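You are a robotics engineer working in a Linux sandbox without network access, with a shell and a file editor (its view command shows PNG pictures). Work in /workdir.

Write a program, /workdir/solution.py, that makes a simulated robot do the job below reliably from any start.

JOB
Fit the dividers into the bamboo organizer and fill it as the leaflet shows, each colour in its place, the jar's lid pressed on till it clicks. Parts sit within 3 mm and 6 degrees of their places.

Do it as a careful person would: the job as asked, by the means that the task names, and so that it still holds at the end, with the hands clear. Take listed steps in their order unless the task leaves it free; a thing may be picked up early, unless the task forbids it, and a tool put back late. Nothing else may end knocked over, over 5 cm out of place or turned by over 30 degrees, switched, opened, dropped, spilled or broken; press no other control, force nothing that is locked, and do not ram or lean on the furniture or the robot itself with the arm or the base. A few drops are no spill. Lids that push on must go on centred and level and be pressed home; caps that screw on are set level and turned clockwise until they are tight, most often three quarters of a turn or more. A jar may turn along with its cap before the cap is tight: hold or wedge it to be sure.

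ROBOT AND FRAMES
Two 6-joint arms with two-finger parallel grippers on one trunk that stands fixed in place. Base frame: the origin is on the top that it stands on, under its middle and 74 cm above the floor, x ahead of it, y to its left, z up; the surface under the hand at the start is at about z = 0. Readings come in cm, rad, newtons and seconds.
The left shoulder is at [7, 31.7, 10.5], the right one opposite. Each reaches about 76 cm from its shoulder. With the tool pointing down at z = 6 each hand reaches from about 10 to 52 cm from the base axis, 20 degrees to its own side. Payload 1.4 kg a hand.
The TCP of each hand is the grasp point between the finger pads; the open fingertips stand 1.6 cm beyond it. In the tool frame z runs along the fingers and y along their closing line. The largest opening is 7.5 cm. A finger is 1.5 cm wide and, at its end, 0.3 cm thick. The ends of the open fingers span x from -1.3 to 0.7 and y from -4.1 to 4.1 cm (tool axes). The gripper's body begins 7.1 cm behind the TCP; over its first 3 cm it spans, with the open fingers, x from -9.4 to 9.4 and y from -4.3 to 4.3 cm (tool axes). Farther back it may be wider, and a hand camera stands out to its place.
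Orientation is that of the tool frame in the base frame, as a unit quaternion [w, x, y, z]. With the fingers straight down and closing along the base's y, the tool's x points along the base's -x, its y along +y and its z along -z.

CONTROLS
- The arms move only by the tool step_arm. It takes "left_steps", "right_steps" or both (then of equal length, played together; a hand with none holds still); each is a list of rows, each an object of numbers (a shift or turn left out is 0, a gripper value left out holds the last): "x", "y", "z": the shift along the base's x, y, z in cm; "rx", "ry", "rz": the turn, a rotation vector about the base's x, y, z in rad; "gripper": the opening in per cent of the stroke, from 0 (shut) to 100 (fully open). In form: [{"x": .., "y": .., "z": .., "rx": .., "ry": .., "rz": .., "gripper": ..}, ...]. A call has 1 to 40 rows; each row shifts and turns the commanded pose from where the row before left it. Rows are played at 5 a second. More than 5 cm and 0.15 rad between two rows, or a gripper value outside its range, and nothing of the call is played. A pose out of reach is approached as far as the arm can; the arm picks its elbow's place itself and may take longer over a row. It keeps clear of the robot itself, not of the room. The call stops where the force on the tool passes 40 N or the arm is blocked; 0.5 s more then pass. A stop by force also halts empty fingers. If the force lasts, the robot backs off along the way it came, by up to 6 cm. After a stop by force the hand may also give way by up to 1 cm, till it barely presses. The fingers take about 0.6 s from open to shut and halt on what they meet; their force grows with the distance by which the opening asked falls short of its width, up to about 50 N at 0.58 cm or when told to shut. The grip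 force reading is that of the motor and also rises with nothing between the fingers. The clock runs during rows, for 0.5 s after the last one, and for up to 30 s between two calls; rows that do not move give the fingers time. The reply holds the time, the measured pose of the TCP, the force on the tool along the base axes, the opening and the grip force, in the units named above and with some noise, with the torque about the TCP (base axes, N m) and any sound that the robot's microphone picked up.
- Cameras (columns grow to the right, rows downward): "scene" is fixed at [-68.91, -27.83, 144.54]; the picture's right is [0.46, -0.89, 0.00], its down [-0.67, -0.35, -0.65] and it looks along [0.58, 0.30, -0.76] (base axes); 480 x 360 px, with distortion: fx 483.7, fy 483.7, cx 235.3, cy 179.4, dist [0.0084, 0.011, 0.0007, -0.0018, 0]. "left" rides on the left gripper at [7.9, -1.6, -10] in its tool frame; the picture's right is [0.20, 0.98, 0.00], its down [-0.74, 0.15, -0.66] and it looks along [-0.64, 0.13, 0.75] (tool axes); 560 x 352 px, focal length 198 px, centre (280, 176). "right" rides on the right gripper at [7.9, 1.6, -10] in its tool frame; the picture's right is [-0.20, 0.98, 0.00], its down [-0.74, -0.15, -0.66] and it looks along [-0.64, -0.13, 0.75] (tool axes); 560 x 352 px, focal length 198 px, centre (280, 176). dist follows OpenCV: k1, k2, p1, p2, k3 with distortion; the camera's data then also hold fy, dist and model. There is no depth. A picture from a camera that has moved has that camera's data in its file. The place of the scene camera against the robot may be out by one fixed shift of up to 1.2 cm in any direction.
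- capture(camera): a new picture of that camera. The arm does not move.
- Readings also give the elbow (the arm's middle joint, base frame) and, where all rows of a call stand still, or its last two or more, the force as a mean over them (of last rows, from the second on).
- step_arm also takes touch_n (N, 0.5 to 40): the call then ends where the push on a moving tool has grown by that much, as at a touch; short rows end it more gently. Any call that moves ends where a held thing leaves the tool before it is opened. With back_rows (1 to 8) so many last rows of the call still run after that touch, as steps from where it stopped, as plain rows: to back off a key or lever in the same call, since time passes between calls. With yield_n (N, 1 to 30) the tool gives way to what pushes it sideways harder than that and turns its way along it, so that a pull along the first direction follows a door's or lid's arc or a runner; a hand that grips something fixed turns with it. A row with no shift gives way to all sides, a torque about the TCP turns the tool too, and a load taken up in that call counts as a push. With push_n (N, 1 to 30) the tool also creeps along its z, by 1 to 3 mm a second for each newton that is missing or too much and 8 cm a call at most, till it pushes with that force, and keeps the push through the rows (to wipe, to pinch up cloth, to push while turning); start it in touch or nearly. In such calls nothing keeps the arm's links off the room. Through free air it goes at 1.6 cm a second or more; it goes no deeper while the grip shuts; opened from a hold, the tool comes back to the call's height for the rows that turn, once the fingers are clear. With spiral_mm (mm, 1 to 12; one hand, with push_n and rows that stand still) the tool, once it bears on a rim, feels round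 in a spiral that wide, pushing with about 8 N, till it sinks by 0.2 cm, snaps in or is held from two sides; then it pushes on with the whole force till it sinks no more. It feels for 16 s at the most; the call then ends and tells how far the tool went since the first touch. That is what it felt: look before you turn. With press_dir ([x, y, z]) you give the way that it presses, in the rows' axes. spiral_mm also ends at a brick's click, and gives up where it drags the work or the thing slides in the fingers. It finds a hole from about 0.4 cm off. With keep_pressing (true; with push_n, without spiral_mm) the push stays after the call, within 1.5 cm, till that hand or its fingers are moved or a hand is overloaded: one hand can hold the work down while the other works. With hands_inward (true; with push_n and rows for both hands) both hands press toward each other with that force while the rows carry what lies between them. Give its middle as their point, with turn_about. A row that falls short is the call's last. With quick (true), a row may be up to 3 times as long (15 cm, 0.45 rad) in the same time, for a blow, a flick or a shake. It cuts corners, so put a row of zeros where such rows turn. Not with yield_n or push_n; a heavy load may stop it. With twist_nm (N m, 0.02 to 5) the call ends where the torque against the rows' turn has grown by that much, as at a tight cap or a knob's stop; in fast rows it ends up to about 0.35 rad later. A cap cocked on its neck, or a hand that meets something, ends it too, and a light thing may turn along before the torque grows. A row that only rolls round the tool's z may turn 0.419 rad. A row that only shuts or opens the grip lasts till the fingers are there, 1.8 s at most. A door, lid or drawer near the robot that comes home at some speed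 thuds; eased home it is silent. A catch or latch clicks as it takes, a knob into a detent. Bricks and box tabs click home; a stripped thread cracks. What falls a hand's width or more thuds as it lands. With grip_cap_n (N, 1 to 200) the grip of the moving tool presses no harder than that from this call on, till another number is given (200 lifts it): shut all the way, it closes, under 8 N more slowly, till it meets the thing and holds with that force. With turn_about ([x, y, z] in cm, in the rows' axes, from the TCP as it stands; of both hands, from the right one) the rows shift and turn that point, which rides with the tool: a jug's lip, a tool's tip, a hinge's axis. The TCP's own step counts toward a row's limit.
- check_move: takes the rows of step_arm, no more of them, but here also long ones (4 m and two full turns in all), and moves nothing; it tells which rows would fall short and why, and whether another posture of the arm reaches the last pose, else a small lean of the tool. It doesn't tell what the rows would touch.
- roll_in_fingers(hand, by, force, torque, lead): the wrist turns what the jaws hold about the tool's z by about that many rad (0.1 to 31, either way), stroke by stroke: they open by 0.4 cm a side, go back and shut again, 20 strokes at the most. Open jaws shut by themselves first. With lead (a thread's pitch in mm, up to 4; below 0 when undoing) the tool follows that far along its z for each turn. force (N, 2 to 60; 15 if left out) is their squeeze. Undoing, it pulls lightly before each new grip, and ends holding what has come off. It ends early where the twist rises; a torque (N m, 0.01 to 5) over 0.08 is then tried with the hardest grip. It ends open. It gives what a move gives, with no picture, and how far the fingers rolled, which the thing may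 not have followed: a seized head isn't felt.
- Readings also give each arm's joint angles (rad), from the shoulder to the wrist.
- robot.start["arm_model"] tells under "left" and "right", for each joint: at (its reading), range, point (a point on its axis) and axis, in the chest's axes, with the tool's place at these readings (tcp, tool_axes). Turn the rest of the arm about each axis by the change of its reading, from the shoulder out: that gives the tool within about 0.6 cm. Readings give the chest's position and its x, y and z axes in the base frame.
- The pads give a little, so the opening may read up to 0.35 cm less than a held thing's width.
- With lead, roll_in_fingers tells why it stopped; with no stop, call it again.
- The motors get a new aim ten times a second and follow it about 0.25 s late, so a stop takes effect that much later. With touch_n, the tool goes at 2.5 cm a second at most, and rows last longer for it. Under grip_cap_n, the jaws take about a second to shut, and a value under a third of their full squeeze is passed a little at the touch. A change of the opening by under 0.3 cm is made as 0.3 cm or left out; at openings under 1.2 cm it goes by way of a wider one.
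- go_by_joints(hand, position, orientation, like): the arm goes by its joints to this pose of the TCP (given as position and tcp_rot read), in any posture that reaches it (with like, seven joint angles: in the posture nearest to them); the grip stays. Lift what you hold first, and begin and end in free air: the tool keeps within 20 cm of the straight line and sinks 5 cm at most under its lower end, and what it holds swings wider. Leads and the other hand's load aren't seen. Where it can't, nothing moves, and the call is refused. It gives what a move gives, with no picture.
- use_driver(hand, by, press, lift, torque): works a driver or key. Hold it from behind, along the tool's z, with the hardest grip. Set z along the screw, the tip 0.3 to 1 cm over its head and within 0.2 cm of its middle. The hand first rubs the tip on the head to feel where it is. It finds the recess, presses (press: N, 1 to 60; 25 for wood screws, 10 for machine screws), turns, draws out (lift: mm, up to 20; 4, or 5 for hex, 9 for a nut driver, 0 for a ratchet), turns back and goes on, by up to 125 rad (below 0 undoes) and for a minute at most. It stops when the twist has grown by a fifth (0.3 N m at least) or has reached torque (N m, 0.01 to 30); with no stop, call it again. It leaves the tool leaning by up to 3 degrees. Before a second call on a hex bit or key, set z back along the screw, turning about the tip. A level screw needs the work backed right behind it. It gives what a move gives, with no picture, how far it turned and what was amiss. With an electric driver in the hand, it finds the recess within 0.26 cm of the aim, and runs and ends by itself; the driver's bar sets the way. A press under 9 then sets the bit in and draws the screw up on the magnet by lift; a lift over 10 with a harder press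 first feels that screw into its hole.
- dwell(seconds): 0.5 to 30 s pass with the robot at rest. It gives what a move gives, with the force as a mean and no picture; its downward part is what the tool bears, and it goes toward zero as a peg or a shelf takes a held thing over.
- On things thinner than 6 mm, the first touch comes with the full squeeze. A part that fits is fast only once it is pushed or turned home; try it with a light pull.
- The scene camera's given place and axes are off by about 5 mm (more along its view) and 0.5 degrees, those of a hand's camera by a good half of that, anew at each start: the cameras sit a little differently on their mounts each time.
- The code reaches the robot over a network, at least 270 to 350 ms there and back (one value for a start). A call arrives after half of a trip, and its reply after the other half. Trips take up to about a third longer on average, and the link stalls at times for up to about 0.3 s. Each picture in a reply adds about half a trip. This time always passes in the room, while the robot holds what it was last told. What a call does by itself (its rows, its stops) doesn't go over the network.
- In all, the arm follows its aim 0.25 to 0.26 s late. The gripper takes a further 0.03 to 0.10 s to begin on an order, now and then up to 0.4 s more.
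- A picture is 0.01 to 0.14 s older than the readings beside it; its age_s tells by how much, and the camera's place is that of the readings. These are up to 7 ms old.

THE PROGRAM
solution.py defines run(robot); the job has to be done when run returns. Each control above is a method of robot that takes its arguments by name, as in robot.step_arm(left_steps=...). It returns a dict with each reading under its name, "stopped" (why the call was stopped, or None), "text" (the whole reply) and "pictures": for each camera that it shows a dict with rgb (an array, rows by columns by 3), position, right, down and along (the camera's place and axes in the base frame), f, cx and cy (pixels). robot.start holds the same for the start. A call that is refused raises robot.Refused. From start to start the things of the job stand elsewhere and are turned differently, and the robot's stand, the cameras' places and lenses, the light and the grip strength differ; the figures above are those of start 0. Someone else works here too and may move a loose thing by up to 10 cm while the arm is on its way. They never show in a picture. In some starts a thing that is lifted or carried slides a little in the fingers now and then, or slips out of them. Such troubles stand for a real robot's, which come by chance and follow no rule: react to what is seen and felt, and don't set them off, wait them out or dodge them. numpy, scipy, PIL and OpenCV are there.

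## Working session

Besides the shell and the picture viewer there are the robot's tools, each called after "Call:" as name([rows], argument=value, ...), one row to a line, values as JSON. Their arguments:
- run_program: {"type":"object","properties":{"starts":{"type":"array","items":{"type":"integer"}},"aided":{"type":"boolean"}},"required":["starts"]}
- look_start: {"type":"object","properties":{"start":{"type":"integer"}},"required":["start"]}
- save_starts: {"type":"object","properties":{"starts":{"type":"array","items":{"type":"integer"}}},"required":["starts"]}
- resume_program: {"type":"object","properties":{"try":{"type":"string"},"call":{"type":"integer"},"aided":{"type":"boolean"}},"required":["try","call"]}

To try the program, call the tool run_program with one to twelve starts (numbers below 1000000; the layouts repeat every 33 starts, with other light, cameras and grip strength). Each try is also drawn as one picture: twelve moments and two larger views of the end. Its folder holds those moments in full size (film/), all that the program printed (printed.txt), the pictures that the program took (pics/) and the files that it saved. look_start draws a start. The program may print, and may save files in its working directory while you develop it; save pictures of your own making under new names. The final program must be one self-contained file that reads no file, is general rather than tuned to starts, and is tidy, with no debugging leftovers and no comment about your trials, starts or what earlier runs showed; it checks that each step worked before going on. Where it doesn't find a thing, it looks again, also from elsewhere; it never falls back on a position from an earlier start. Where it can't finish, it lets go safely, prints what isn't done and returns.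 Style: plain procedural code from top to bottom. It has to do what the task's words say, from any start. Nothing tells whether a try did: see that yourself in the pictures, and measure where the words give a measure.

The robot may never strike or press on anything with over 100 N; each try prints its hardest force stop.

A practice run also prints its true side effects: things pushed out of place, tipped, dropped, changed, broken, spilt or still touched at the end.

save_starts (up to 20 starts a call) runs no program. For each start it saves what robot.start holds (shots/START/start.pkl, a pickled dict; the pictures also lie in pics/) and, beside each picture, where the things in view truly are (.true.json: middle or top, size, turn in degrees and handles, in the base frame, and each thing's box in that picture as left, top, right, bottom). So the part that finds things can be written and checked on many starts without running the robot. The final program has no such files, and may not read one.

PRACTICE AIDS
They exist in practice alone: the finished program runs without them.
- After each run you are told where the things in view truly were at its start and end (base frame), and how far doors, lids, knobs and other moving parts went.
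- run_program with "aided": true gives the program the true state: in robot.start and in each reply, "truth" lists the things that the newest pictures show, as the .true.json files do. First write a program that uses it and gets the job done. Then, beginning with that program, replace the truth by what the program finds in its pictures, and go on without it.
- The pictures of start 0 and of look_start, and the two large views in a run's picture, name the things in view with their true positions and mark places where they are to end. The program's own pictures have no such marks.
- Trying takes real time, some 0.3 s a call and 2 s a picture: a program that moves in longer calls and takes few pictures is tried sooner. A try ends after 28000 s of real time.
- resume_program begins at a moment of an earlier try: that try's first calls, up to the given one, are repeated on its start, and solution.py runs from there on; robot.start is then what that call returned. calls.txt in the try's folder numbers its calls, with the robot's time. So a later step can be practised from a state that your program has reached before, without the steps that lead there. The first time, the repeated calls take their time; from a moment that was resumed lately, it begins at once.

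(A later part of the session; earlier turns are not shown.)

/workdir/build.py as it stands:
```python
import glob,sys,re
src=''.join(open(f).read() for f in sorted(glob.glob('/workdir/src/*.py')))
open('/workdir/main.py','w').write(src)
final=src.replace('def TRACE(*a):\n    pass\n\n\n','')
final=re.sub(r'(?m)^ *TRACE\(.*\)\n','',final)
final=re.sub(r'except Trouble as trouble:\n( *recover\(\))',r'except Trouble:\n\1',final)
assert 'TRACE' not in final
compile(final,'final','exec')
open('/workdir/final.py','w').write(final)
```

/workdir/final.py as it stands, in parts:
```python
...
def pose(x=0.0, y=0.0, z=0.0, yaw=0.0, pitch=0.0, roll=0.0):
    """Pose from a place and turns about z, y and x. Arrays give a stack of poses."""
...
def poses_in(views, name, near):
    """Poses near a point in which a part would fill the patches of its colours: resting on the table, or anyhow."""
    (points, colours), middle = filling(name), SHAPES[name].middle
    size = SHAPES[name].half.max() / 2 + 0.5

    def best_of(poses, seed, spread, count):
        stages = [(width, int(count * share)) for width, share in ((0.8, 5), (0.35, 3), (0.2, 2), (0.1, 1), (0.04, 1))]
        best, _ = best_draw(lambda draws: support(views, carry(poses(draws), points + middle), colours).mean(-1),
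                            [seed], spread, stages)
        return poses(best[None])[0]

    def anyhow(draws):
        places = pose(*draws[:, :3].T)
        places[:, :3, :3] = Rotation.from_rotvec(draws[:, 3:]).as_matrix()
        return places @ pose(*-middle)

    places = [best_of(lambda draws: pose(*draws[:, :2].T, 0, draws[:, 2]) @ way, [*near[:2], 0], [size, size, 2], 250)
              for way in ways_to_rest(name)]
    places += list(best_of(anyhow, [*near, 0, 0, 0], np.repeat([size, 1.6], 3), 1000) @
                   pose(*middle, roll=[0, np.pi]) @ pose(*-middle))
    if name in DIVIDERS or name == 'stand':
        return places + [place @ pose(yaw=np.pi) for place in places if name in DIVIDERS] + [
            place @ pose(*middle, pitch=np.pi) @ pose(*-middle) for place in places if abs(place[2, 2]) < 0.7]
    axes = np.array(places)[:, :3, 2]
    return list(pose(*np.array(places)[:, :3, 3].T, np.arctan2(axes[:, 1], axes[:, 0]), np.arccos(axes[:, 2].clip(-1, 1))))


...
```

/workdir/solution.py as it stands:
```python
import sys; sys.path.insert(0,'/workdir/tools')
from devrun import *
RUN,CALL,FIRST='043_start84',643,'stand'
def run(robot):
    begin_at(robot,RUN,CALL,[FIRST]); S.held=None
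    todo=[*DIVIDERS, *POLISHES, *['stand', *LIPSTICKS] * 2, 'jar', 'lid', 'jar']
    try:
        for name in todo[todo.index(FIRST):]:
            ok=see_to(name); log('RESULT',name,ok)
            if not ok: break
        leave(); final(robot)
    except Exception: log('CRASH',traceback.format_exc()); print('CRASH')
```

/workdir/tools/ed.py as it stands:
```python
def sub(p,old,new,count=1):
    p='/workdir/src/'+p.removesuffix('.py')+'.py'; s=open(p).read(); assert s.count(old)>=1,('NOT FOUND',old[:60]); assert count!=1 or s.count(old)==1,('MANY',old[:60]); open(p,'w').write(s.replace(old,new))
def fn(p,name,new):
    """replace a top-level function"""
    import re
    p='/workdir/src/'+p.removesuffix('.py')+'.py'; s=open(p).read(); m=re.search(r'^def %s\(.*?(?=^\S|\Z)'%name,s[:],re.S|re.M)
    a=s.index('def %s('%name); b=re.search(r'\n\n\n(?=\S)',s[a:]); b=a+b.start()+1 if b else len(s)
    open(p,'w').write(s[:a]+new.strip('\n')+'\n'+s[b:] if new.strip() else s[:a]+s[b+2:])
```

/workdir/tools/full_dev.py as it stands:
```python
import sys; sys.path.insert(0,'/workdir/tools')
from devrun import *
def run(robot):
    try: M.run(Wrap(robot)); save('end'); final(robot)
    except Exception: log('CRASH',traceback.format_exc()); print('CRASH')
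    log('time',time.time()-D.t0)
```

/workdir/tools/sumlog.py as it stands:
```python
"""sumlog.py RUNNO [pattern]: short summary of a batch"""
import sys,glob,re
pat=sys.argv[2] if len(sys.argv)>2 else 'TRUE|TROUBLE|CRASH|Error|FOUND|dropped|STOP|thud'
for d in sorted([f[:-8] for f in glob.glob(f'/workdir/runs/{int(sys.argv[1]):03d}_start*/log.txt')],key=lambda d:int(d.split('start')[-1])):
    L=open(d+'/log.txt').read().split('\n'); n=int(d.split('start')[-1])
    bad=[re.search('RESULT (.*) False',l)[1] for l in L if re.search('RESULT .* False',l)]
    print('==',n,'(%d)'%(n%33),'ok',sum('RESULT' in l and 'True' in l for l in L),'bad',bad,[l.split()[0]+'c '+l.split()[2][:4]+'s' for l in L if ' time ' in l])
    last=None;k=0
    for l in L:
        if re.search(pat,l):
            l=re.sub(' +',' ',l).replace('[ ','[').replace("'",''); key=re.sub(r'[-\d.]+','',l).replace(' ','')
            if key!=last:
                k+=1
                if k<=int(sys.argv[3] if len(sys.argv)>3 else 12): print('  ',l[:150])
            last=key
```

```bash
cd /workdir; grep -E "SITS|RESULT|middle" runs/044_start84/log.txt | tail -32 | cut -c1-160; cat tools/lip.py; cd tools; python3 lip.py 37
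```

```text
 808 SITS orange lipstick [-0.03  0.02  0.    0.01  0.01  0.  ] 
 808 RESULT orange lipstick True
 849 middle purple lipstick [-0.22  0.04] [-0.9, 1.3, 3.4]
 850 middle purple lipstick [-0.17  0.02] [1.1, 0.6, 4.9]
 851 middle purple lipstick [-0.05  0.01] [1.7, 0.4, 4.7]
 854 SITS purple lipstick [ 0.01 -0.03 -0.    0.01  0.   -0.  ] 
 854 RESULT purple lipstick True
 861 SITS stand [ 0.17  0.08  0.01  0.04  0.07 -0.02] 
 861 SITS stand [ 0.17  0.08  0.01  0.04  0.07 -0.02] 
 878 middle stand [-0.05 -0.02] [-0.5, -0.4, -1.7]
 879 middle stand [-0.01  0.09] [0.1, -0.1, -1.5]
 880 middle stand [0.03 0.02] [1.4, -0.1, -2.5]
 889 SITS stand [ 0.05  0.03  0.01 -0.16  0.05 -0.29] 
 889 RESULT stand True
 890 SITS pink lipstick [ 0.05 -0.09  0.    0.    0.    0.  ] 
 890 RESULT pink lipstick True
 891 SITS orange lipstick [-0.02  0.02  0.    0.    0.01  0.  ] 
 891 RESULT orange lipstick True
 892 SITS purple lipstick [ 0.01 -0.01  0.    0.   -0.   -0.  ] 
 892 RESULT purple lipstick True
 931 middle jar [-0.06 -0.08] [-0.8, 0.9, -0.2]
 932 middle jar [ 0.01 -0.03] [-0.4, 0.1, -0.6]
 941 SITS jar [ 0.01 -0.11  0.    0.01  0.08 -0.  ] 
 941 RESULT jar True
 984 middle lid [-0.08 -0.11] [-1.8, 1.4, 0.2]
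 985 middle lid [0.   0.06] [-0.5, -0.6, 0.1]
 986 middle lid [0.01 0.06] [-0.1, -0.1, -0.1]
 987 middle lid [-0.02 -0.04] [0.6, -0.3, 2.9]
 990 SITS lid [ 0.01 -0.03  0.07  0.03  0.22 -0.  ] 
 990 RESULT lid True
 997 SITS jar [-0.   -0.13 -0.    0.01  0.05 -0.  ] 
 997 RESULT jar True
from acc import *
R=[]
for d in sorted(glob.glob('/workdir/runs/0[3-9]*')):
    if int(d.split('/')[-1][:3])<int(sys.argv[1]) or not os.path.exists(d+'/log.txt'): continue
    txt=open(d+'/log.txt').read(); calls=np.array(sorted(int(f[-8:-4]) for f in glob.glob(d+'/look_*')))
    lid=re.findall(r'(\d+) RESULT lid True',txt)
    if not lid or not len(calls): continue
    s,p,tr=pickle.load(open(d+'/look_%04d.pkl'%calls[-1],'rb')); vars(S).update(s)
    row=[]
    for n in LOOSE_IN_CELLS+LIPSTICKS:
        t=offs(tr,n)
        row.append(np.r_[t if t is not None else [np.nan]*2,est(n)])
    row=np.array(row); R.append(row)
    print(d[-11:],'true',norm(row[:,:2]),'est',norm(row[:,2:]))
R=np.array(R)
for k,n in enumerate(LOOSE_IN_CELLS+LIPSTICKS): print('%-16s'%n,'true mean',np.nanmean(R[:,k,:2],0),'sd',np.nanstd(R[:,k,:2],0),'est mean',R[:,k,2:].mean(0),'sd',R[:,k,2:].std(0),'diff mean',np.nanmean(R[:,k,:2]-R[:,k,2:],0),'sd',np.nanstd(R[:,k,:2]-R[:,k,2:],0))
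37_start113 true [0.19 0.12 0.02 0.09 0.2  0.21 0.17 0.11 0.16] est [0.2  0.17 0.15 0.1  0.15 0.18 0.15 0.19 0.2 ]
037_start37 true [0.09 0.04 0.16 0.1  0.08 0.14 0.08 0.08 0.1 ] est [0.04 0.12 0.15 0.04 0.02 0.12 0.07 0.07 0.06]
037_start39 true [0.18 0.11 0.11 0.04 0.1  0.2  0.09 0.2  0.11] est [0.15 0.08 0.13 0.06 0.11 0.15 0.06 0.15 0.01]
037_start55 true [0.11 0.05 0.11 0.09 0.17 0.05 0.14 0.25 0.17] est [0.08 0.06 0.06 0.06 0.08 0.1  0.1  0.2  0.22]
037_start66 true [0.14 0.11 0.09 0.09 0.06 0.07 0.15 0.08 0.05] est [0.13 0.16 0.14 0.04 0.07 0.13 0.06 0.04 0.04]
037_start68 true [0.02 0.09 0.05 0.16 0.17 0.06 0.15 0.19 0.18] est [0.1  0.04 0.15 0.07 0.11 0.11 0.09 0.14 0.11]
041_start44 true [0.11 0.16 0.02 0.05 0.04 0.18 0.08 0.1  0.07] est [0.15 0.14 0.07 0.03 0.08 0.11 0.06 0.05 0.09]
041_start46 true [0.07 0.07 0.03 0.08 0.09 0.02 0.06 0.11 0.11] est [0.05 0.06 0.02 0.   0.06 0.07 0.02 0.08 0.06]
041_start54 true [0.27 0.18 0.05 0.11 0.28 0.13 0.2  0.28 0.27] est [0.12 0.08 0.11 0.1  0.16 0.12 0.14 0.13 0.08]
041_start81 true [0.11 0.12 0.11 0.09 0.13 0.13 0.22 0.13 0.12] est [0.14 0.09 0.13 0.03 0.12 0.08 0.15 0.1  0.12]
041_start84 true [0.19 0.14 0.05 0.16 0.16 0.14 0.16 0.17 0.32] est [0.07 0.16 0.1  0.05 0.19 0.15 0.09 0.12 0.26]
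041_start90 true [0.08 0.08 0.06 0.04 0.08 0.05 0.16 0.08 0.11] est [0.09 0.07 0.02 0.02 0.03 0.1  0.16 0.07 0.04]
043_start62 true [0.09 0.06 0.06 0.01 0.16 0.05 0.11 0.21 0.21] est [0.11 0.06 0.04 0.05 0.09 0.14 0.12 0.17 0.18]
043_start64 true [0.17 0.1  0.08 0.05 0.06 0.12 0.07 0.07 0.16] est [0.07 0.15 0.05 0.02 0.1  0.05 0.08 0.14 0.09]
043_start65 true [0.03 0.07 0.18 0.16 0.08 0.21 0.07 0.08 0.12] est [0.08 0.12 0.15 0.1  0.06 0.24 0.11 0.09 0.15]
043_start92 true [0.02 0.09 0.1  0.08 0.01 0.09 0.08 0.01 0.08] est [0.11 0.03 0.05 0.05 0.07 0.04 0.06 0.07 0.13]
043_start93 true [0.11 0.19 0.08 0.1  0.2  0.16 0.11 0.08 0.06] est [0.09 0.12 0.08 0.11 0.15 0.15 0.05 0.03 0.08]
044_start84 true [0.05 0.08 0.08 0.06 0.17 0.07 0.16 0.17 0.25] est [0.04 0.07 0.07 0.07 0.06 0.13 0.11 0.08 0.07]
red polish       true mean [0.02 0.03] sd [0.11 0.06] est mean [0.07 0.02] sd [0.04 0.07] diff mean [-0.05  0.01] sd [0.07 0.05]
teal polish      true mean [ 0.06 -0.02] sd [0.06 0.07] est mean [ 0.06 -0.01] sd [0.06 0.06] diff mean [-0.01 -0.01] sd [0.05 0.05]
yellow polish    true mean [-0.02  0.  ] sd [0.06 0.07] est mean [ 0.05 -0.01] sd [0.07 0.07] diff mean [-0.06  0.01] sd [0.04 0.05]
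blue polish      true mean [-0.02  0.04] sd [0.06 0.07] est mean [-0.01  0.02] sd [0.04 0.05] diff mean [-0.01  0.02] sd [0.05 0.05]
stand            true mean [0.   0.05] sd [0.1  0.08] est mean [0.04 0.05] sd [0.08 0.04] diff mean [-0.04  0.  ] sd [0.05 0.06]
jar              true mean [0.   0.02] sd [0.11 0.07] est mean [ 0.05 -0.  ] sd [0.09 0.08] diff mean [-0.05  0.03] sd [0.06 0.04]
pink lipstick    true mean [0.01 0.02] sd [0.11 0.07] est mean [0.   0.03] sd [0.08 0.06] diff mean [ 0.01 -0.01] sd [0.06 0.05]
orange lipstick  true mean [0.   0.04] sd [0.1 0.1] est mean [0.   0.03] sd [0.09 0.06] diff mean [-0.    0.01] sd [0.05 0.06]
purple lipstick  true mean [-0.01  0.02] sd [0.14 0.09] est mean [-0.05  0.01] sd [0.11 0.04] diff mean [0.04 0.01] sd [0.06 0.07]
```

```bash
cd /workdir; python3 - <<'E'
import sys; sys.path.insert(0,'tools')
from ed import *
sub('k_fallen','''    axes = np.array(places)[:, :3, 2]
    return list(pose(*np.array(places)[:, :3, 3].T, np.arctan2(axes[:, 1], axes[:, 0]), np.arccos(axes[:, 2].clip(-1, 1))))''',
'''    axes, origins = np.array(places)[:, :3, 2:].T
    return list(pose(*origins, np.arctan2(axes[1], axes[0]), np.arccos(axes[2].clip(-1, 1))))''')
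import numpy as np
P=np.random.rand(5,4,4); a,o=P[:,:3,2:].T; assert (a.T==P[:,:3,2]).all() and (o.T==P[:,:3,3]).all()
E
python3 build.py; cp tools/full_dev.py solution.py; df -h /workdir | tail -1; du -sh runs
```

```text
/dev/vda        252G   17G   65G  21% /
15G	runs
```

Call:
run_program(starts=[95,96,97,98,99,100], aided=true)

```text
start 95: the program ran to its end; ended at 1485 s after 976 calls; force stops 0; side effects: none; picture: runs/045_start95/film.png
truly, at the start (base frame, cm): bamboo organizer middle [37.7, 24.5, 2.3], turned -127.0 degrees; long divider middle [57.4, 43.4, 2.5], turned -112.0 degrees; long divider middle [54.2, 44.7, 2.5], turned -112.0 degrees; cross divider middle [51.1, 45.9, 2.5], turned -112.0 degrees; cross divider middle [47.9, 47.2, 2.5], turned -112.0 degrees; short divider middle [44.8, 48.5, 2.5], turned -112.0 degrees; red nail polish middle [20.4, 18.5, 4.0], turned -151.0 degrees; teal nail polish middle [14.0, 20.2, 4.0], turned -125.0 degrees; yellow nail polish middle [6.7, 12.8, 4.0], turned -159.0 degrees; blue nail polish middle [10.5, 4.6, 4.0], turned -148.0 degrees; lipstick stand middle [28.2, 4.6, 2.7], turned -128.0 degrees; pink lipstick middle [27.5, 11.3, 3.6], turned -135.0 degrees; orange lipstick middle [22.6, 13.8, 3.6], turned -119.0 degrees; purple lipstick middle [37.6, 5.8, 3.6], turned -158.0 degrees; cotton swab jar middle [32.0, -2.5, 3.5], turned -133.0 degrees; jar lid middle [30.0, -11.8, 0.7], turned -161.0 degrees
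truly, at the end (base frame, cm): bamboo organizer middle [38.5, 24.0, 2.3], turned 159.0 degrees; long divider middle [38.0, 22.7, 2.5], turned 159.0 degrees; long divider middle [39.6, 26.8, 2.5], turned 159.0 degrees; cross divider middle [39.8, 23.5, 2.5], turned -111.0 degrees; cross divider middle [43.9, 22.0, 2.5], turned -111.0 degrees; short divider middle [33.4, 23.3, 2.5], turned -110.0 degrees; red nail polish middle [47.7, 26.1, 4.5], turned -154.0 degrees; teal nail polish middle [43.6, 27.7, 4.5], turned -124.0 degrees; yellow nail polish middle [46.3, 21.9, 4.5], turned -120.0 degrees; blue nail polish middle [42.1, 23.5, 4.5], turned -110.0 degrees; lipstick stand middle [36.1, 30.4, 3.2], turned -21.0 degrees; pink lipstick middle [39.4, 29.2, 6.9], turned -100.0 degrees; orange lipstick middle [36.2, 30.4, 6.9], turned -111.0 degrees; purple lipstick middle [33.1, 31.6, 6.9], turned -136.0 degrees; cotton swab jar middle [30.1, 22.3, 4.0], turned -129.0 degrees; jar lid middle [30.1, 22.3, 7.4], turned -153.0 degrees
All parts are in place.

start 96: the program ran to its end; ended at 1261 s after 844 calls; force stops 0; side effects: none; picture: runs/045_start96/film.png
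truly, at the start (base frame, cm): bamboo organizer middle [36.8, 25.0, 2.3], turned -133.0 degrees; long divider middle [59.1, 36.4, 2.5], turned -154.0 degrees; long divider middle [57.6, 39.4, 2.5], turned -154.0 degrees; cross divider middle [56.1, 42.5, 2.5], turned -154.0 degrees; cross divider middle [54.6, 45.5, 2.5], turned -154.0 degrees; short divider middle [53.1, 48.5, 2.5], turned -154.0 degrees; red nail polish middle [23.7, 16.7, 4.0], turned -161.0 degrees; teal nail polish middle [14.7, 19.3, 4.0], turned -114.0 degrees; yellow nail polish middle [12.4, 9.3, 4.0], turned -148.0 degrees; blue nail polish middle [3.7, 7.7, 4.0], turned -157.0 degrees; lipstick stand middle [34.3, 4.9, 2.7], turned -140.0 degrees; pink lipstick middle [29.4, 9.2, 3.6], turned -116.0 degrees; orange lipstick middle [25.8, 6.3, 3.6], turned -148.0 degrees; purple lipstick middle [27.2, 13.0, 3.6], turned -155.0 degrees; cotton swab jar middle [16.0, -0.8, 3.5], turned -121.0 degrees; jar lid middle [33.5, -8.7, 0.7], turned -171.0 degrees
truly, at the end (base frame, cm): bamboo organizer middle [35.2, 27.4, 2.3], turned 164.0 degrees; long divider middle [34.8, 26.0, 2.5], turned 164.0 degrees; long divider middle [36.0, 30.2, 2.5], turned 163.0 degrees; cross divider middle [36.5, 26.9, 2.5], turned -106.0 degrees; cross divider middle [40.7, 25.7, 2.5], turned -106.0 degrees; short divider middle [30.3, 26.2, 2.5], turned -106.0 degrees; red nail polish middle [44.5, 30.0, 4.5], turned -164.0 degrees; teal nail polish middle [40.1, 31.4, 4.5], turned -115.0 degrees; yellow nail polish middle [43.0, 25.8, 4.5], turned -96.0 degrees; blue nail polish middle [38.8, 27.1, 4.5], turned -67.0 degrees; lipstick stand middle [32.4, 33.6, 3.2], turned 163.0 degrees; pink lipstick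 middle [35.7, 32.6, 6.9], turned -116.0 degrees; orange lipstick middle [32.3, 33.6, 6.9], turned -133.0 degrees; purple lipstick middle [29.1, 34.5, 6.9], turned -126.0 degrees; cotton swab jar middle [26.9, 25.3, 4.0], turned -106.0 degrees; jar lid middle [26.9, 25.3, 7.4], turned -115.0 degrees
All parts are in place.

start 97: the program ran to its end; ended at 1341 s after 862 calls; force stops 0; side effects: none; picture: runs/045_start97/film.png
truly, at the start (base frame, cm): bamboo organizer middle [41.2, 23.5, 2.3], turned -135.0 degrees; long divider middle [63.6, 37.2, 2.5], turned -139.0 degrees; long divider middle [61.4, 39.8, 2.5], turned -139.0 degrees; cross divider middle [59.2, 42.4, 2.5], turned -139.0 degrees; cross divider middle [57.0, 44.9, 2.5], turned -139.0 degrees; short divider middle [54.7, 47.5, 2.5], turned -139.0 degrees; red nail polish middle [25.8, 28.3, 4.0], turned -161.0 degrees; teal nail polish middle [16.4, 22.9, 4.0], turned -122.0 degrees; yellow nail polish middle [13.0, 16.3, 4.0], turned -113.0 degrees; blue nail polish middle [9.2, 0.9, 4.0], turned -141.0 degrees; lipstick stand middle [32.3, 4.4, 2.7], turned -140.0 degrees; pink lipstick middle [23.4, 17.3, 3.6], turned -146.0 degrees; orange lipstick middle [31.3, 12.4, 3.6], turned -112.0 degrees; purple lipstick middle [14.9, 6.0, 3.6], turned -126.0 degrees; cotton swab jar middle [15.4, -2.0, 3.5], turned -134.0 degrees; jar lid middle [23.1, 8.2, 0.7], turned -155.0 degrees
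truly, at the end (base frame, cm): bamboo organizer middle [40.5, 22.1, 2.3], turned 157.0 degrees; long divider middle [39.9, 20.8, 2.5], turned 157.0 degrees; long divider middle [41.6, 24.8, 2.5], turned 157.0 degrees; cross divider middle [41.7, 21.5, 2.5], turned -113.0 degrees; cross divider middle [45.8, 19.7, 2.5], turned -113.0 degrees; short divider middle [35.5, 21.6, 2.5], turned -113.0 degrees; red nail polish middle [50.0, 23.6, 4.5], turned -161.0 degrees; teal nail polish middle [45.7, 25.5, 4.5], turned -134.0 degrees; yellow nail polish middle [48.1, 19.8, 4.5], turned -103.0 degrees; blue nail polish middle [44.1, 21.4, 4.5], turned 54.0 degrees; lipstick stand middle [38.4, 28.6, 3.2], turned 157.0 degrees; pink lipstick middle [41.5, 27.4, 6.9], turned -136.0 degrees; orange lipstick middle [38.4, 28.6, 6.9], turned -98.0 degrees; purple lipstick middle [35.3, 29.9, 6.9], turned -56.0 degrees; cotton swab jar middle [32.2, 20.9, 4.0], turned -131.0 degrees; jar lid middle [32.2, 20.9, 7.4], turned -155.0 degrees
All parts are in place.

start 98: the program ran to its end; ended at 1355 s after 872 calls; force stops 0; side effects: none; picture: runs/045_start98/film.png
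truly, at the start (base frame, cm): bamboo organizer middle [39.5, 23.1, 2.3], turned -129.0 degrees; long divider middle [66.8, 38.0, 2.5], turned -103.0 degrees; long divider middle [63.5, 38.8, 2.5], turned -103.0 degrees; cross divider middle [60.1, 39.6, 2.5], turned -103.0 degrees; cross divider middle [56.8, 40.4, 2.5], turned -103.0 degrees; short divider middle [53.5, 41.2, 2.5], turned -103.0 degrees; red nail polish middle [22.8, 27.8, 4.0], turned -108.0 degrees; teal nail polish middle [17.3, 19.9, 4.0], turned -163.0 degrees; yellow nail polish middle [8.7, 14.9, 4.0], turned -148.0 degrees; blue nail polish middle [3.8, 9.0, 4.0], turned -142.0 degrees; lipstick stand middle [36.9, 1.1, 2.7], turned -124.0 degrees; pink lipstick middle [22.8, 14.1, 3.6], turned -105.0 degrees; orange lipstick middle [28.0, 7.6, 3.6], turned -141.0 degrees; purple lipstick middle [14.7, 7.5, 3.6], turned -145.0 degrees; cotton swab jar middle [13.4, -4.7, 3.5], turned -155.0 degrees; jar lid middle [19.7, 1.8, 0.7], turned -135.0 degrees
truly, at the end (base frame, cm): bamboo organizer middle [39.0, 22.9, 2.3], turned 159.0 degrees; long divider middle [38.5, 21.6, 2.5], turned 160.0 degrees; long divider middle [40.0, 25.8, 2.5], turned 160.0 degrees; cross divider middle [40.3, 22.4, 2.5], turned -111.0 degrees; cross divider middle [44.5, 20.9, 2.5], turned -110.0 degrees; short divider middle [34.0, 22.3, 2.5], turned -110.0 degrees; red nail polish middle [48.3, 25.0, 4.5], turned -106.0 degrees; teal nail polish middle [44.2, 26.7, 4.5], turned -158.0 degrees; yellow nail polish middle [46.9, 20.9, 4.5], turned -117.0 degrees; blue nail polish middle [42.5, 22.3, 4.5], turned -41.0 degrees; lipstick stand middle [36.6, 29.3, 3.2], turned -20.0 degrees; pink lipstick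 middle [39.9, 28.1, 6.9], turned -106.0 degrees; orange lipstick middle [36.6, 29.3, 6.9], turned -93.0 degrees; purple lipstick middle [33.5, 30.5, 6.9], turned -53.0 degrees; cotton swab jar middle [30.6, 21.4, 4.0], turned -148.0 degrees; jar lid middle [30.6, 21.4, 7.4], turned -124.0 degrees
All parts are in place.

start 99: the program ran to its end; ended at 1231 s after 794 calls; force stops 0; side effects: none; picture: runs/045_start99/film.png
truly, at the start (base frame, cm): bamboo organizer middle [37.6, 23.8, 2.3], turned -140.0 degrees; long divider middle [54.5, 43.6, 2.5], turned -116.0 degrees; long divider middle [51.4, 45.1, 2.5], turned -116.0 degrees; cross divider middle [48.4, 46.6, 2.5], turned -116.0 degrees; cross divider middle [45.3, 48.2, 2.5], turned -116.0 degrees; short divider middle [42.3, 49.7, 2.5], turned -116.0 degrees; red nail polish middle [23.8, 16.1, 4.0], turned -125.0 degrees; teal nail polish middle [16.8, 20.5, 4.0], turned -149.0 degrees; yellow nail polish middle [16.3, 12.1, 4.0], turned -99.0 degrees; blue nail polish middle [5.7, 14.2, 4.0], turned -109.0 degrees; lipstick stand middle [34.3, -2.1, 2.7], turned -130.0 degrees; pink lipstick middle [30.7, 9.7, 3.6], turned -105.0 degrees; orange lipstick middle [33.2, 4.3, 3.6], turned -163.0 degrees; cotton swab jar middle [14.4, -2.9, 3.5], turned -101.0 degrees; jar lid middle [25.6, -10.8, 0.7], turned -157.0 degrees; cactus middle [29.3, -44.9, 8.1], turned -135.0 degrees
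truly, at the end (base frame, cm): bamboo organizer middle [37.3, 24.2, 2.3], turned 160.0 degrees; long divider middle [36.8, 22.8, 2.5], turned 160.0 degrees; long divider middle [38.3, 26.9, 2.5], turned 160.0 degrees; cross divider middle [38.6, 23.6, 2.5], turned -110.0 degrees; cross divider middle [42.7, 22.1, 2.5], turned -110.0 degrees; short divider middle [32.3, 23.4, 2.5], turned -109.0 degrees; red nail polish middle [46.5, 26.3, 4.5], turned -108.0 degrees; teal nail polish middle [42.5, 27.8, 4.5], turned -142.0 degrees; yellow nail polish middle [45.1, 22.1, 4.5], turned -70.0 degrees; blue nail polish middle [41.0, 23.6, 4.5], turned -70.0 degrees; lipstick stand middle [34.8, 30.6, 3.2], turned -20.0 degrees; pink lipstick middle [38.0, 29.3, 6.9], turned -99.0 degrees; orange lipstick middle [34.9, 30.6, 6.9], turned -127.0 degrees; purple lipstick middle [31.7, 31.7, 6.9], turned -89.0 degrees; cotton swab jar middle [29.1, 22.5, 4.0], turned -89.0 degrees; jar lid middle [29.1, 22.5, 7.4], turned -153.0 degrees
All parts are in place.

start 100: the program ran to its end; ended at 1207 s after 783 calls; force stops 0; side effects: none; picture: runs/045_start100/film.png
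truly, at the start (base frame, cm): bamboo organizer middle [42.3, 19.9, 2.3], turned -139.0 degrees; long divider middle [63.4, 33.6, 2.5], turned -142.0 degrees; long divider middle [61.4, 36.3, 2.5], turned -142.0 degrees; cross divider middle [59.3, 39.0, 2.5], turned -142.0 degrees; cross divider middle [57.2, 41.7, 2.5], turned -142.0 degrees; short divider middle [55.1, 44.4, 2.5], turned -142.0 degrees; red nail polish middle [29.0, 26.2, 4.0], turned -131.0 degrees; teal nail polish middle [16.4, 26.1, 4.0], turned -149.0 degrees; yellow nail polish middle [24.4, 15.4, 4.0], turned -133.0 degrees; blue nail polish middle [9.7, 12.8, 4.0], turned -122.0 degrees; lipstick stand middle [30.3, 3.9, 2.7], turned -127.0 degrees; pink lipstick middle [24.2, 24.3, 3.6], turned -144.0 degrees; orange lipstick middle [23.8, 6.8, 3.6], turned -145.0 degrees; purple lipstick middle [20.6, 1.1, 3.6], turned -165.0 degrees; cotton swab jar middle [12.9, -4.2, 3.5], turned -142.0 degrees; jar lid middle [20.4, -7.7, 0.7], turned -127.0 degrees
truly, at the end (base frame, cm): bamboo organizer middle [41.0, 18.0, 2.3], turned 145.0 degrees; long divider middle [40.2, 16.9, 2.5], turned 145.0 degrees; long divider middle [42.7, 20.5, 2.5], turned 145.0 degrees; cross divider middle [42.2, 17.2, 2.5], turned -125.0 degrees; cross divider middle [45.7, 14.7, 2.5], turned -124.0 degrees; short divider middle [36.0, 18.6, 2.5], turned -124.0 degrees; red nail polish middle [50.4, 17.8, 4.5], turned -123.0 degrees; teal nail polish middle [47.0, 20.3, 4.5], turned -79.0 degrees; yellow nail polish middle [48.1, 14.2, 4.5], turned -124.0 degrees; blue nail polish middle [44.4, 16.7, 4.5], turned -123.0 degrees; lipstick stand middle [40.3, 24.9, 3.2], turned -35.0 degrees; pink lipstick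 middle [43.0, 22.9, 6.9], turned -149.0 degrees; orange lipstick middle [40.4, 24.9, 6.9], turned -165.0 degrees; purple lipstick middle [37.5, 26.7, 6.9], turned -147.0 degrees; cotton swab jar middle [32.5, 18.6, 4.0], turned -141.0 degrees; jar lid middle [32.5, 18.6, 7.4], turned -127.0 degrees
All parts are in place.
```

```bash
cd /workdir; python3 tools/sumlog.py 045 'TRUE|TROUBLE|CRASH|Error|FOUND|dropped|STOP|thud|caught|FINAL|replan' 40; cd tools; python3 lip.py 45 | head -6
```

```text
== 95 (29) ok 20 bad [] ['975c 1567s']
    94 TRUE inhand first long divider [0.45 0.03 0.09] tilt 5 (5) op 0.32
    94 caught first long divider [-0.22 0.26 3.16 0. -0.06 0.01] None
    140 TRUE inhand first long divider [0.3 0.43 0.14] tilt 5 (4) op 0.32
    140 caught first long divider [-0.2 0.16 3.17 0. -0.08 -0. ] None
    165 TRUE inhand first long divider [0.38 0.3 0.05] tilt 6 (5) op 0.32
    165 caught first long divider [-0.44 0.27 3.1 -0.01 -0.09 0. ] None
    975 FINAL jar:0.21/-0.0/0 lid:0.21/0.0/0
== 96 (30) ok 20 bad [] ['843c 1214s']
    55 TRUE moved bamboo organizer [36.8 25. 2.3] -> [34.9 27.9 2.3] tilt 0
    198 TRUE inhand first cross divider [-0.09 -0.37 0.04] tilt 6 (5) op 0.31
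    198 caught first cross divider [-0.14 -0.12 3.31 -0. 0.12 0.01] None
    843 FINAL red:0.26/0.0/0 yel:0.20/0.0/0
== 97 (31) ok 20 bad [] ['861c 1497s']
    43 TRUE moved bamboo organizer [41.2 23.5 2.3] -> [49.1 19. 2.3] tilt 0
    43 FOUND organizer [41.02 23.37 0. ] -> [49.04 18.89 -0. ]
    43 TROUBLE arrange the organizer is not where it was at [arrange, drag, reach_for]
    60 TRUE moved bamboo organizer [49.1 19. 2.3] -> [40.1 22.5 2.3] tilt 0
    772 TRUE inhand jar [0.11 0.34 -1.43] tilt 1 (0) op 4.86
    861 FINAL red:0.19/0.0/0
== 98 (32) ok 20 bad [] ['871c 1418s']
    53 TRUE moved bamboo organizer [39.5 23.1 2.3] -> [38.7 23.3 2.3] tilt 0
    871 FINAL tea:0.24/0.0/0
== 99 (0) ok 20 bad [] ['793c 1228s']
    53 TRUE moved bamboo organizer [37.6 23.8 2.3] -> [36.9 24.8 2.3] tilt 0
    793 FINAL
== 100 (1) ok 20 bad [] ['782c 1250s']
    51 TRUE moved bamboo organizer [42.3 19.9 2.3] -> [40.7 18.2 2.3] tilt 0
    782 FINAL
45_start100 true [0.19 0.13 0.16 0.11 0.14 0.02 0.18 0.12 0.1 ] est [0.17 0.08 0.11 0.05 0.16 0.13 0.11 0.08 0.01]
045_start95 true [0.17 0.18 0.05 0.06 0.16 0.21 0.03 0.06 0.05] est [0.15 0.08 0.06 0.05 0.14 0.07 0.04 0.1  0.02]
045_start96 true [0.26 0.01 0.2  0.11 0.01 0.14 0.08 0.1  0.06] est [0.06 0.07 0.11 0.07 0.11 0.11 0.12 0.18 0.02]
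045_start97 true [0.19 0.15 0.12 0.04 0.08 0.14 0.17 0.08 0.06] est [0.11 0.17 0.15 0.05 0.11 0.08 0.16 0.05 0.03]
045_start98 true [0.12 0.24 0.19 0.16 0.16 0.01 0.03 0.16 0.1 ] est [0.09 0.11 0.07 0.17 0.11 0.15 0.04 0.11 0.08]
045_start99 true [0.11 0.07 0.12 0.13 0.14 0.18 0.19 0.04 0.07] est [0.16 0.04 0.05 0.07 0.14 0.14 0.12 0.1  0.04]
```

View /workdir/runs/045_start95/film.png

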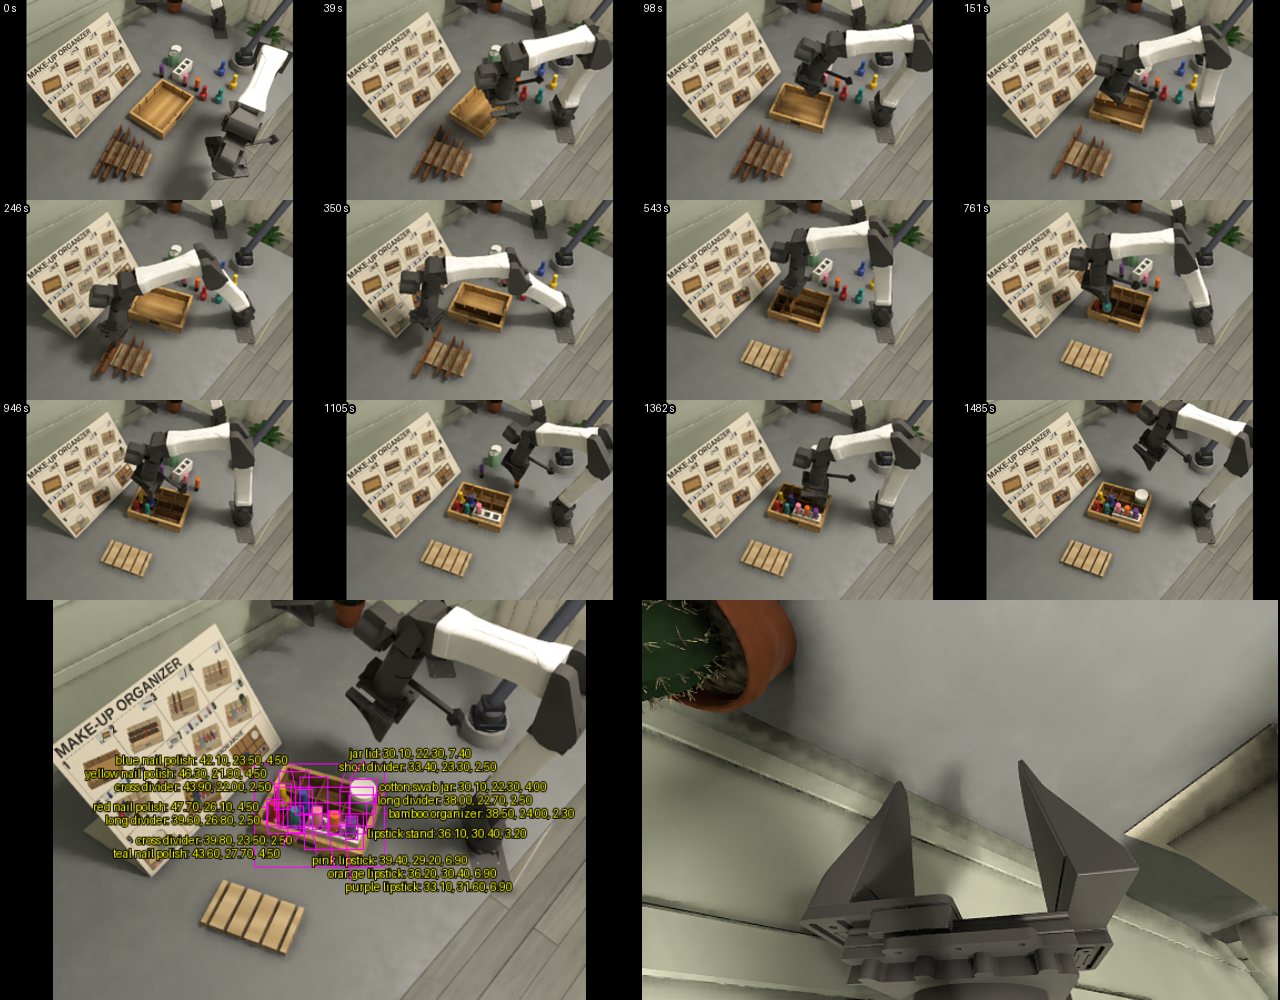

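```bash
cd /workdir; awk '$1<215' runs/045_start95/log.txt | grep -v "weak" | cut -c1-170 | head -90
```

```text
  27 flip [1271.48  955.88]
  33 flip [657.56 503.72]
  36 RESULT survey []
  36 SNAP survey
  36 way organizer 280.83887237931066 r32 az-10 h62 -> r32 az-10 h-12
  36 handle organizer [27.   27.    0.34] [ 0.1 -7.7  3.9] tilt 0
  50 closed organizer 1.0 28.7
  54 way organizer 0.0 r32 az-10 h-11 -> r32 az-10 h-11
  54 way rack 1.9396559877908546 r47 az19 h48 -> r47 az19 h42
  57 flip [310.32 224.37]
  57 RESULT arranged None
  57 SNAP arranged
  58 grip first long divider cost 0.9 [ 0.38 -0.    3.8 ] tilt 24
  72 closed first long divider 0.32 50.6
  84 over first long divider [ 0.6   0.02  5.1  -0.2  -3.9  -0.12] None
  85 start first long divider [ 0.63 -0.09  4.94  0.18 -3.83  0.03] [-0.15 -1.53 -0.63  0.    0.1  -0.1 ]
  86 start first long divider [ 0.58  0.02  4.83  0.16 -3.84 -0.08] [-0.04 -1.42 -0.58  0.9   0.    0.6 ]
  87 start first long divider [ 0.58 -0.    4.73  0.18 -3.95 -0.09] [ 0.08 -1.34 -0.58  1.2  -0.5   0.9 ]
  88 start first long divider [ 0.58  0.03  4.18  0.17 -3.95 -0.09] [ 0.63 -0.79 -0.58  0.3   0.    0.9 ]
  89 start first long divider [-0.15 -0.02  3.92  0.16 -3.85 -0.09] [ 0.87 -0.51  0.15  1.    0.1   0.8 ]
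  90 start first long divider [-0.35  0.08  3.91  0.08 -4.33 -0.19] [ 0.97 -0.59  0.35  0.1   0.6  -0.4 ]
  91 start first long divider [-0.33  0.01  3.59 -0.28 -2.38  0.01] [0.94 0.08 0.33 1.   0.7  0.8 ]
  92 start first long divider [-0.37  0.29  3.47  0.66 -1.21  0.25] [ 0.84  0.41  0.37  0.7  -1.2   2.9 ]
  93 start first long divider [-0.49  0.15  3.11  0.26  0.28  0.46] [ 0.94  1.04  0.49  1.4  -0.4   5.8 ]
  94 TRUE inhand first long divider [0.45 0.03 0.09] tilt 5 (5) op 0.32
  94 started first long divider [-0.22  0.26  3.16  0.18 -3.51  0.38] [1.57 0.31 0.22]
  94 caught first long divider [-0.22  0.26  3.16  0.   -0.06  0.01] None
 107 over first long divider [ 0.49  0.1   5.11 -0.2  -3.88  0.09] None
 108 start first long divider [ 0.45  0.07  5.07 -0.06 -3.86  0.17] [-0.27 -1.66 -0.45  1.1  -0.2   0.6 ]
 109 start first long divider [ 0.51  0.05  4.94 -0.16 -3.98  0.19] [-0.13 -1.56 -0.51  0.1  -0.8   0.3 ]
 110 start first long divider [ 0.55  0.05  4.79 -0.16 -3.98  0.19] [ 0.02 -1.41 -0.55 -0.1  -0.1   0.2 ]
 111 start first long divider [ 0.42  0.14  4.35 -0.1  -3.98 -0.06] [ 0.47 -0.96 -0.42  0.3  -0.2   1.2 ]
 112 start first long divider [-0.02  0.1   4.07  0.03 -4.08 -0.09] [ 0.76 -0.7   0.02 -1.5  -0.3  -0.8 ]
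 113 start first long divider [-0.53  0.18  4.05 -0.17 -3.75 -0.19] [ 0.73 -0.62  0.53  0.    0.3  -0.4 ]
 114 start first long divider [-0.53  0.16  3.74 -0.27 -1.99 -0.05] [ 0.72  0.01  0.53  0.9  -0.1   0.1 ]
 115 start first long divider [-0.56  0.31  3.6   0.37 -0.82 -0.16] [0.64 0.35 0.56 1.8  0.3  2.7 ]
 116 start first long divider [-0.69  0.2   3.21 -0.09  0.52  0.22] [0.8  0.98 0.69 1.   0.2  5.4 ]
 117 started first long divider [-0.44  0.24  3.29 -0.12 -3.02  0.41] [1.35 0.27 0.44]
 117 caught first long divider [-0.44  0.24  3.29 -0.   -0.05  0.01] None
 130 over first long divider [ 0.4  -0.16  5.14 -0.15 -3.98 -0.2 ] None
 131 start first long divider [ 0.61 -0.09  4.84  0.11 -3.97 -0.13] [-0.03 -1.46 -0.61  0.5  -0.5  -0.8 ]
 132 start first long divider [ 0.49 -0.1   4.8   0.06 -3.84 -0.26] [-0.   -1.39 -0.49 -0.8  -0.2  -0.3 ]
 133 start first long divider [ 0.39 -0.12  4.7   0.04 -3.73 -0.26] [ 0.07 -1.27 -0.39  0.3  -0.2   0.  ]
 134 start first long divider [ 0.37 -0.11  4.15  0.08 -3.98 -0.24] [ 0.67 -0.76 -0.37  0.1  -0.1   0.8 ]
 135 start first long divider [-0.11 -0.15  3.9   0.16 -4.2  -0.49] [ 0.96 -0.55  0.11 -2.4   0.   -0.3 ]
 136 start first long divider [-0.61 -0.04  3.88  0.26 -3.94 -0.44] [ 0.93 -0.49  0.61  0.7   0.8   0.4 ]
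 137 start first long divider [-0.61 -0.09  3.55 -0.18 -2.26  0.18] [ 0.95  0.14  0.61  0.8   1.2  -0.3 ]
 138 start first long divider [-0.72  0.1   3.38  0.32 -0.72 -0.2 ] [ 0.85  0.59  0.72  1.3  -0.3   3.7 ]
 139 start first long divider [-0.84  0.08  3.06  0.16  0.69 -0.03] [ 0.91  1.16  0.84 -0.1  -0.5   4.9 ]
 140 TRUE inhand first long divider [0.3  0.43 0.14] tilt 5 (4) op 0.32
 140 started first long divider [-0.2   0.16  3.17  0.25 -4.55 -0.02] [1.75 0.12 0.2 ]
 140 caught first long divider [-0.2   0.16  3.17  0.   -0.08 -0.  ] None
 155 over first long divider [ 0.34  0.17  5.12  0.06 -3.95 -0.21] None
 156 start first long divider [ 0.32  0.16  4.91  0.06 -3.92 -0.24] [-0.11 -1.52 -0.32  0.    0.3  -0.1 ]
 157 start first long divider [ 0.43  0.2   4.73  0.07 -3.95 -0.22] [ 0.08 -1.34 -0.43  0.4   0.4  -0.1 ]
 158 start first long divider [ 0.35  0.2   4.7  -0.07 -3.83 -0.2 ] [ 0.09 -1.29 -0.35 -0.2   0.8   0.3 ]
 159 start first long divider [ 0.3   0.24  4.2   0.01 -3.82 -0.34] [ 0.59 -0.79 -0.3   0.3  -0.4   0.2 ]
 160 start first long divider [-0.1   0.31  3.85  0.12 -4.29 -0.59] [ 1.02 -0.52  0.1  -1.6   0.6  -0.4 ]
 161 start first long divider [-0.72  0.23  3.87 -0.03 -3.85 -0.46] [ 0.92 -0.46  0.72 -0.9   0.9  -0.1 ]
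 162 start first long divider [-0.67  0.18  3.47 -0.34 -2.57 -0.1 ] [ 1.09  0.17  0.67  0.9  -0.2   2.2 ]
 163 start first long divider [-0.81  0.36  3.39  0.1  -0.93 -0.26] [0.88 0.54 0.81 0.4  0.4  5.8 ]
 164 start first long divider [-0.92  0.28  3.06 -0.31  0.48 -0.13] [ 0.96  1.13  0.92 -2.3   1.7  10.5 ]
 165 TRUE inhand first long divider [0.38 0.3  0.05] tilt 6 (5) op 0.32
 165 started first long divider [-0.44  0.27  3.1  -0.38 -5.41  0.15] [1.97 0.03 0.44]
 165 caught first long divider [-0.44  0.27  3.1  -0.01 -0.09  0.  ] None
 176 over first long divider [ 0.39 -0.21  5.2  -0.04 -4.06 -0.14] None
 177 start first long divider [ 0.27 -0.17  4.95 -0.12 -3.88 -0.34] [-0.15 -1.55 -0.27  1.   -0.5   0.4 ]
 178 start first long divider [ 0.41 -0.16  4.75 -0.1  -3.99 -0.35] [ 0.07 -1.37 -0.41  0.9   0.5   0.2 ]
 179 start first long divider [ 0.4  -0.26  4.69 -0.18 -3.89 -0.2 ] [ 0.11 -1.29 -0.4  -0.2   0.2   0.  ]
 180 start first long divider [ 0.41 -0.17  4.12 -0.1  -3.99 -0.36] [ 0.7  -0.74 -0.41 -1.8   0.3  -0.8 ]
 181 start first long divider [-0.14 -0.1   3.87  0.18 -4.1  -0.32] [ 0.97 -0.51  0.14  0.1   1.    0.2 ]
 182 start first long divider [-0.62 -0.06  3.77  0.11 -3.98 -0.45] [ 1.04 -0.39  0.62  2.    0.1   0.5 ]
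 183 start first long divider [-0.66 -0.22  3.5  -0.18 -2.07 -0.15] [ 0.97  0.23  0.66  0.4  -0.6   0.6 ]
 184 start first long divider [-0.73 -0.04  3.26 -0.11 -1.04 -0.54] [1.03 0.66 0.73 0.7  0.4  0.1 ]
 185 start first long divider [-0.64 -0.07  2.7   0.15 -0.04 -0.47] [ 1.41  1.39  0.64  0.2  -0.2   0.6 ]
 186 started first long divider [-0.56  0.03  2.75  0.26 -0.11 -0.33] [1.37 1.33 0.56]
 187 lower first long divider [2.19 2.51 0.  ] [ 0.4 -0.1  0.6]
 188 lower first long divider [1.76 2.18 0.  ] [ 1.3 -0.8  0.5]
 189 lower first long divider [1.43 1.78 0.  ] [1.1 0.  0.3]
 190 lower first long divider [1.03 1.41 0.  ] [0.2 0.6 1.3]
 191 lower first long divider [0.66 0.99 0.  ] [0.8 0.2 0.6]
 192 lower first long divider [0.24 0.62 0.  ] [1.4 0.5 1. ]
 193 lower first long divider [-0.13  0.25  0.  ] [0.8 0.  0.9]
 194 lower first long divider [-0.3   0.04  0.  ] [0.9 0.6 0.5]
 199 SITS first long divider [ 0.02  0.03 -0.   -0.02  0.01 -0.05] 
 199 RESULT first long divider True
 199 SNAP first_long_divider
 200 grip second long divider cost 2.1 [ 0.46 -0.    3.77] tilt 32
```

```bash
cd /workdir; cat tools/rel.py | head -30; cat tools/acc.py | head -30; ls runs/045_start95/look_0[01]* | sed 's/.*look_//' | tr '\n' ' '
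```

```text
"""rel.py RUN... : true against estimated offsets just before and after release"""
from acc import *
for run in sys.argv[1:]:
  for d in sorted(glob.glob(f'/workdir/runs/{run}*')):
    txt=open(d+'/log.txt').read(); calls=np.array(sorted(int(f[-8:-4]) for f in glob.glob(d+'/look_*')))
    print('==',d[-11:])
    for n in POLISHES+['stand','jar']:
        for m in re.findall(r'(\d+) SITS '+n,txt)[:2]:
            c=int(m); res=re.findall(r'(\d+) RESULT '+n,txt)
            if not res or c>int(res[0]): continue
            after=None
            for k in calls[calls<=c][::-1]:
                s,p,tr=pickle.load(open(d+'/look_%04d.pkl'%k,'rb')); vars(S).update(s)
                if S.held==n: break
                after=offs(tr,n); Hafter=place_of('hand')
            S.robot=SimpleNamespace(capture=lambda camera:{'pictures':{'left':p}}); v=look('organizer')
            t=[t for t in tr if t['name']==true_name(n)][0]; H=relative('hand','organizer'); h=-H[:2,0]/norm(H[:2,0]); R=np.array([h,[-h[1],h[0]]])
            a=offs(tr,n); e=est(n); o=off_seat(n)
            print('%-13s tilt %2.0f hd %4.0f inhand true'%(n,tilt(H),np.arctan2(h[1],h[0])/DEG),R@a,'t%d'%t['tilt'],'z%.1f'%(t['foot_top_z'][0]),'est',R@e,'foot',R@o[:2],'t%.1f'%(norm(o[3:5])/DEG),'seen',int(n in v.seen),'| after',R@after,'%.2f'%norm(after))
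"""acc.py RUN... : true against estimated offsets of the loose parts, when placed and at the end"""
import sys,glob,re,pickle
from devrun import *
def org(tr):
    o=[t for t in tr if t['name']=='bamboo organizer']
    if not o: return None
    O=pose(*o[0]['centre'][:2],0,o[0]['yaw']*DEG)
    A=[[0,0]];B=[o[0]['centre'][:2]]
    for n in DIVIDERS:
        c=(O@PARTS[n].place)[:2,3]; ts=[t for t in tr if t['name']==true_name(n) and norm(np.array(t['centre'][:2])-c)<0.4]
    return O
def offs(tr,n):
    O=org(tr)
    if O is None: return None
    p=PARTS[n]; P=p.place if p.home=='organizer' else PARTS[p.home].place@p.place
    ts=[t for t in tr if t['name']==true_name(n)]
    if not ts: return None
    return (inverse(O@P)@np.r_[ts[0]['centre'],1])[:2]
def est(n):
    p=PARTS[n]; P=p.place if p.home=='organizer' else PARTS[p.home].place@p.place
    return carry(inverse(P)@relative(n,'organizer'),SHAPES[n].middle)[0,:2]
if __name__=='__main__':
  for run in sys.argv[1:]:
    for d in sorted(glob.glob(f'/workdir/runs/{run}*')):
        txt=open(d+'/log.txt').read(); calls=np.array(sorted(int(f[-8:-4]) for f in glob.glob(d+'/look_*')))
        print('==',d[-13:])
        def at(c):
            c=calls[calls<=c].max(); s,p,tr=pickle.load(open(d+'/look_%04d.pkl'%c,'rb')); vars(S).update(s); return tr
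        lid=re.findall(r'(\d+) RESULT lid',txt); 
        for n in POLISHES+['stand','jar']:
0003.pkl 0006.pkl 0009.pkl 0012.pkl 0015.pkl 0018.pkl 0021.pkl 0024.pkl 0027.pkl 0030.pkl 0033.pkl 0036.pkl 0040.pkl 0043.pkl 0045.pkl 0047.pkl 0054.pkl 0057.pkl 0062.pkl 0065.pkl 0067.pkl 0069.pkl 0074.pkl 0078.pkl 0081.pkl 0083.pkl 0094.pkl 0096.pkl 0099.pkl 0102.pkl 0106.pkl 0117.pkl 0119.pkl 0122.pkl 0125.pkl 0127.pkl 0140.pkl 0145.pkl 0149.pkl 0152.pkl 0154.pkl 0165.pkl 0167.pkl 0170.pkl 0173.pkl 0176.pkl 0186.pkl 0199.pkl 
```

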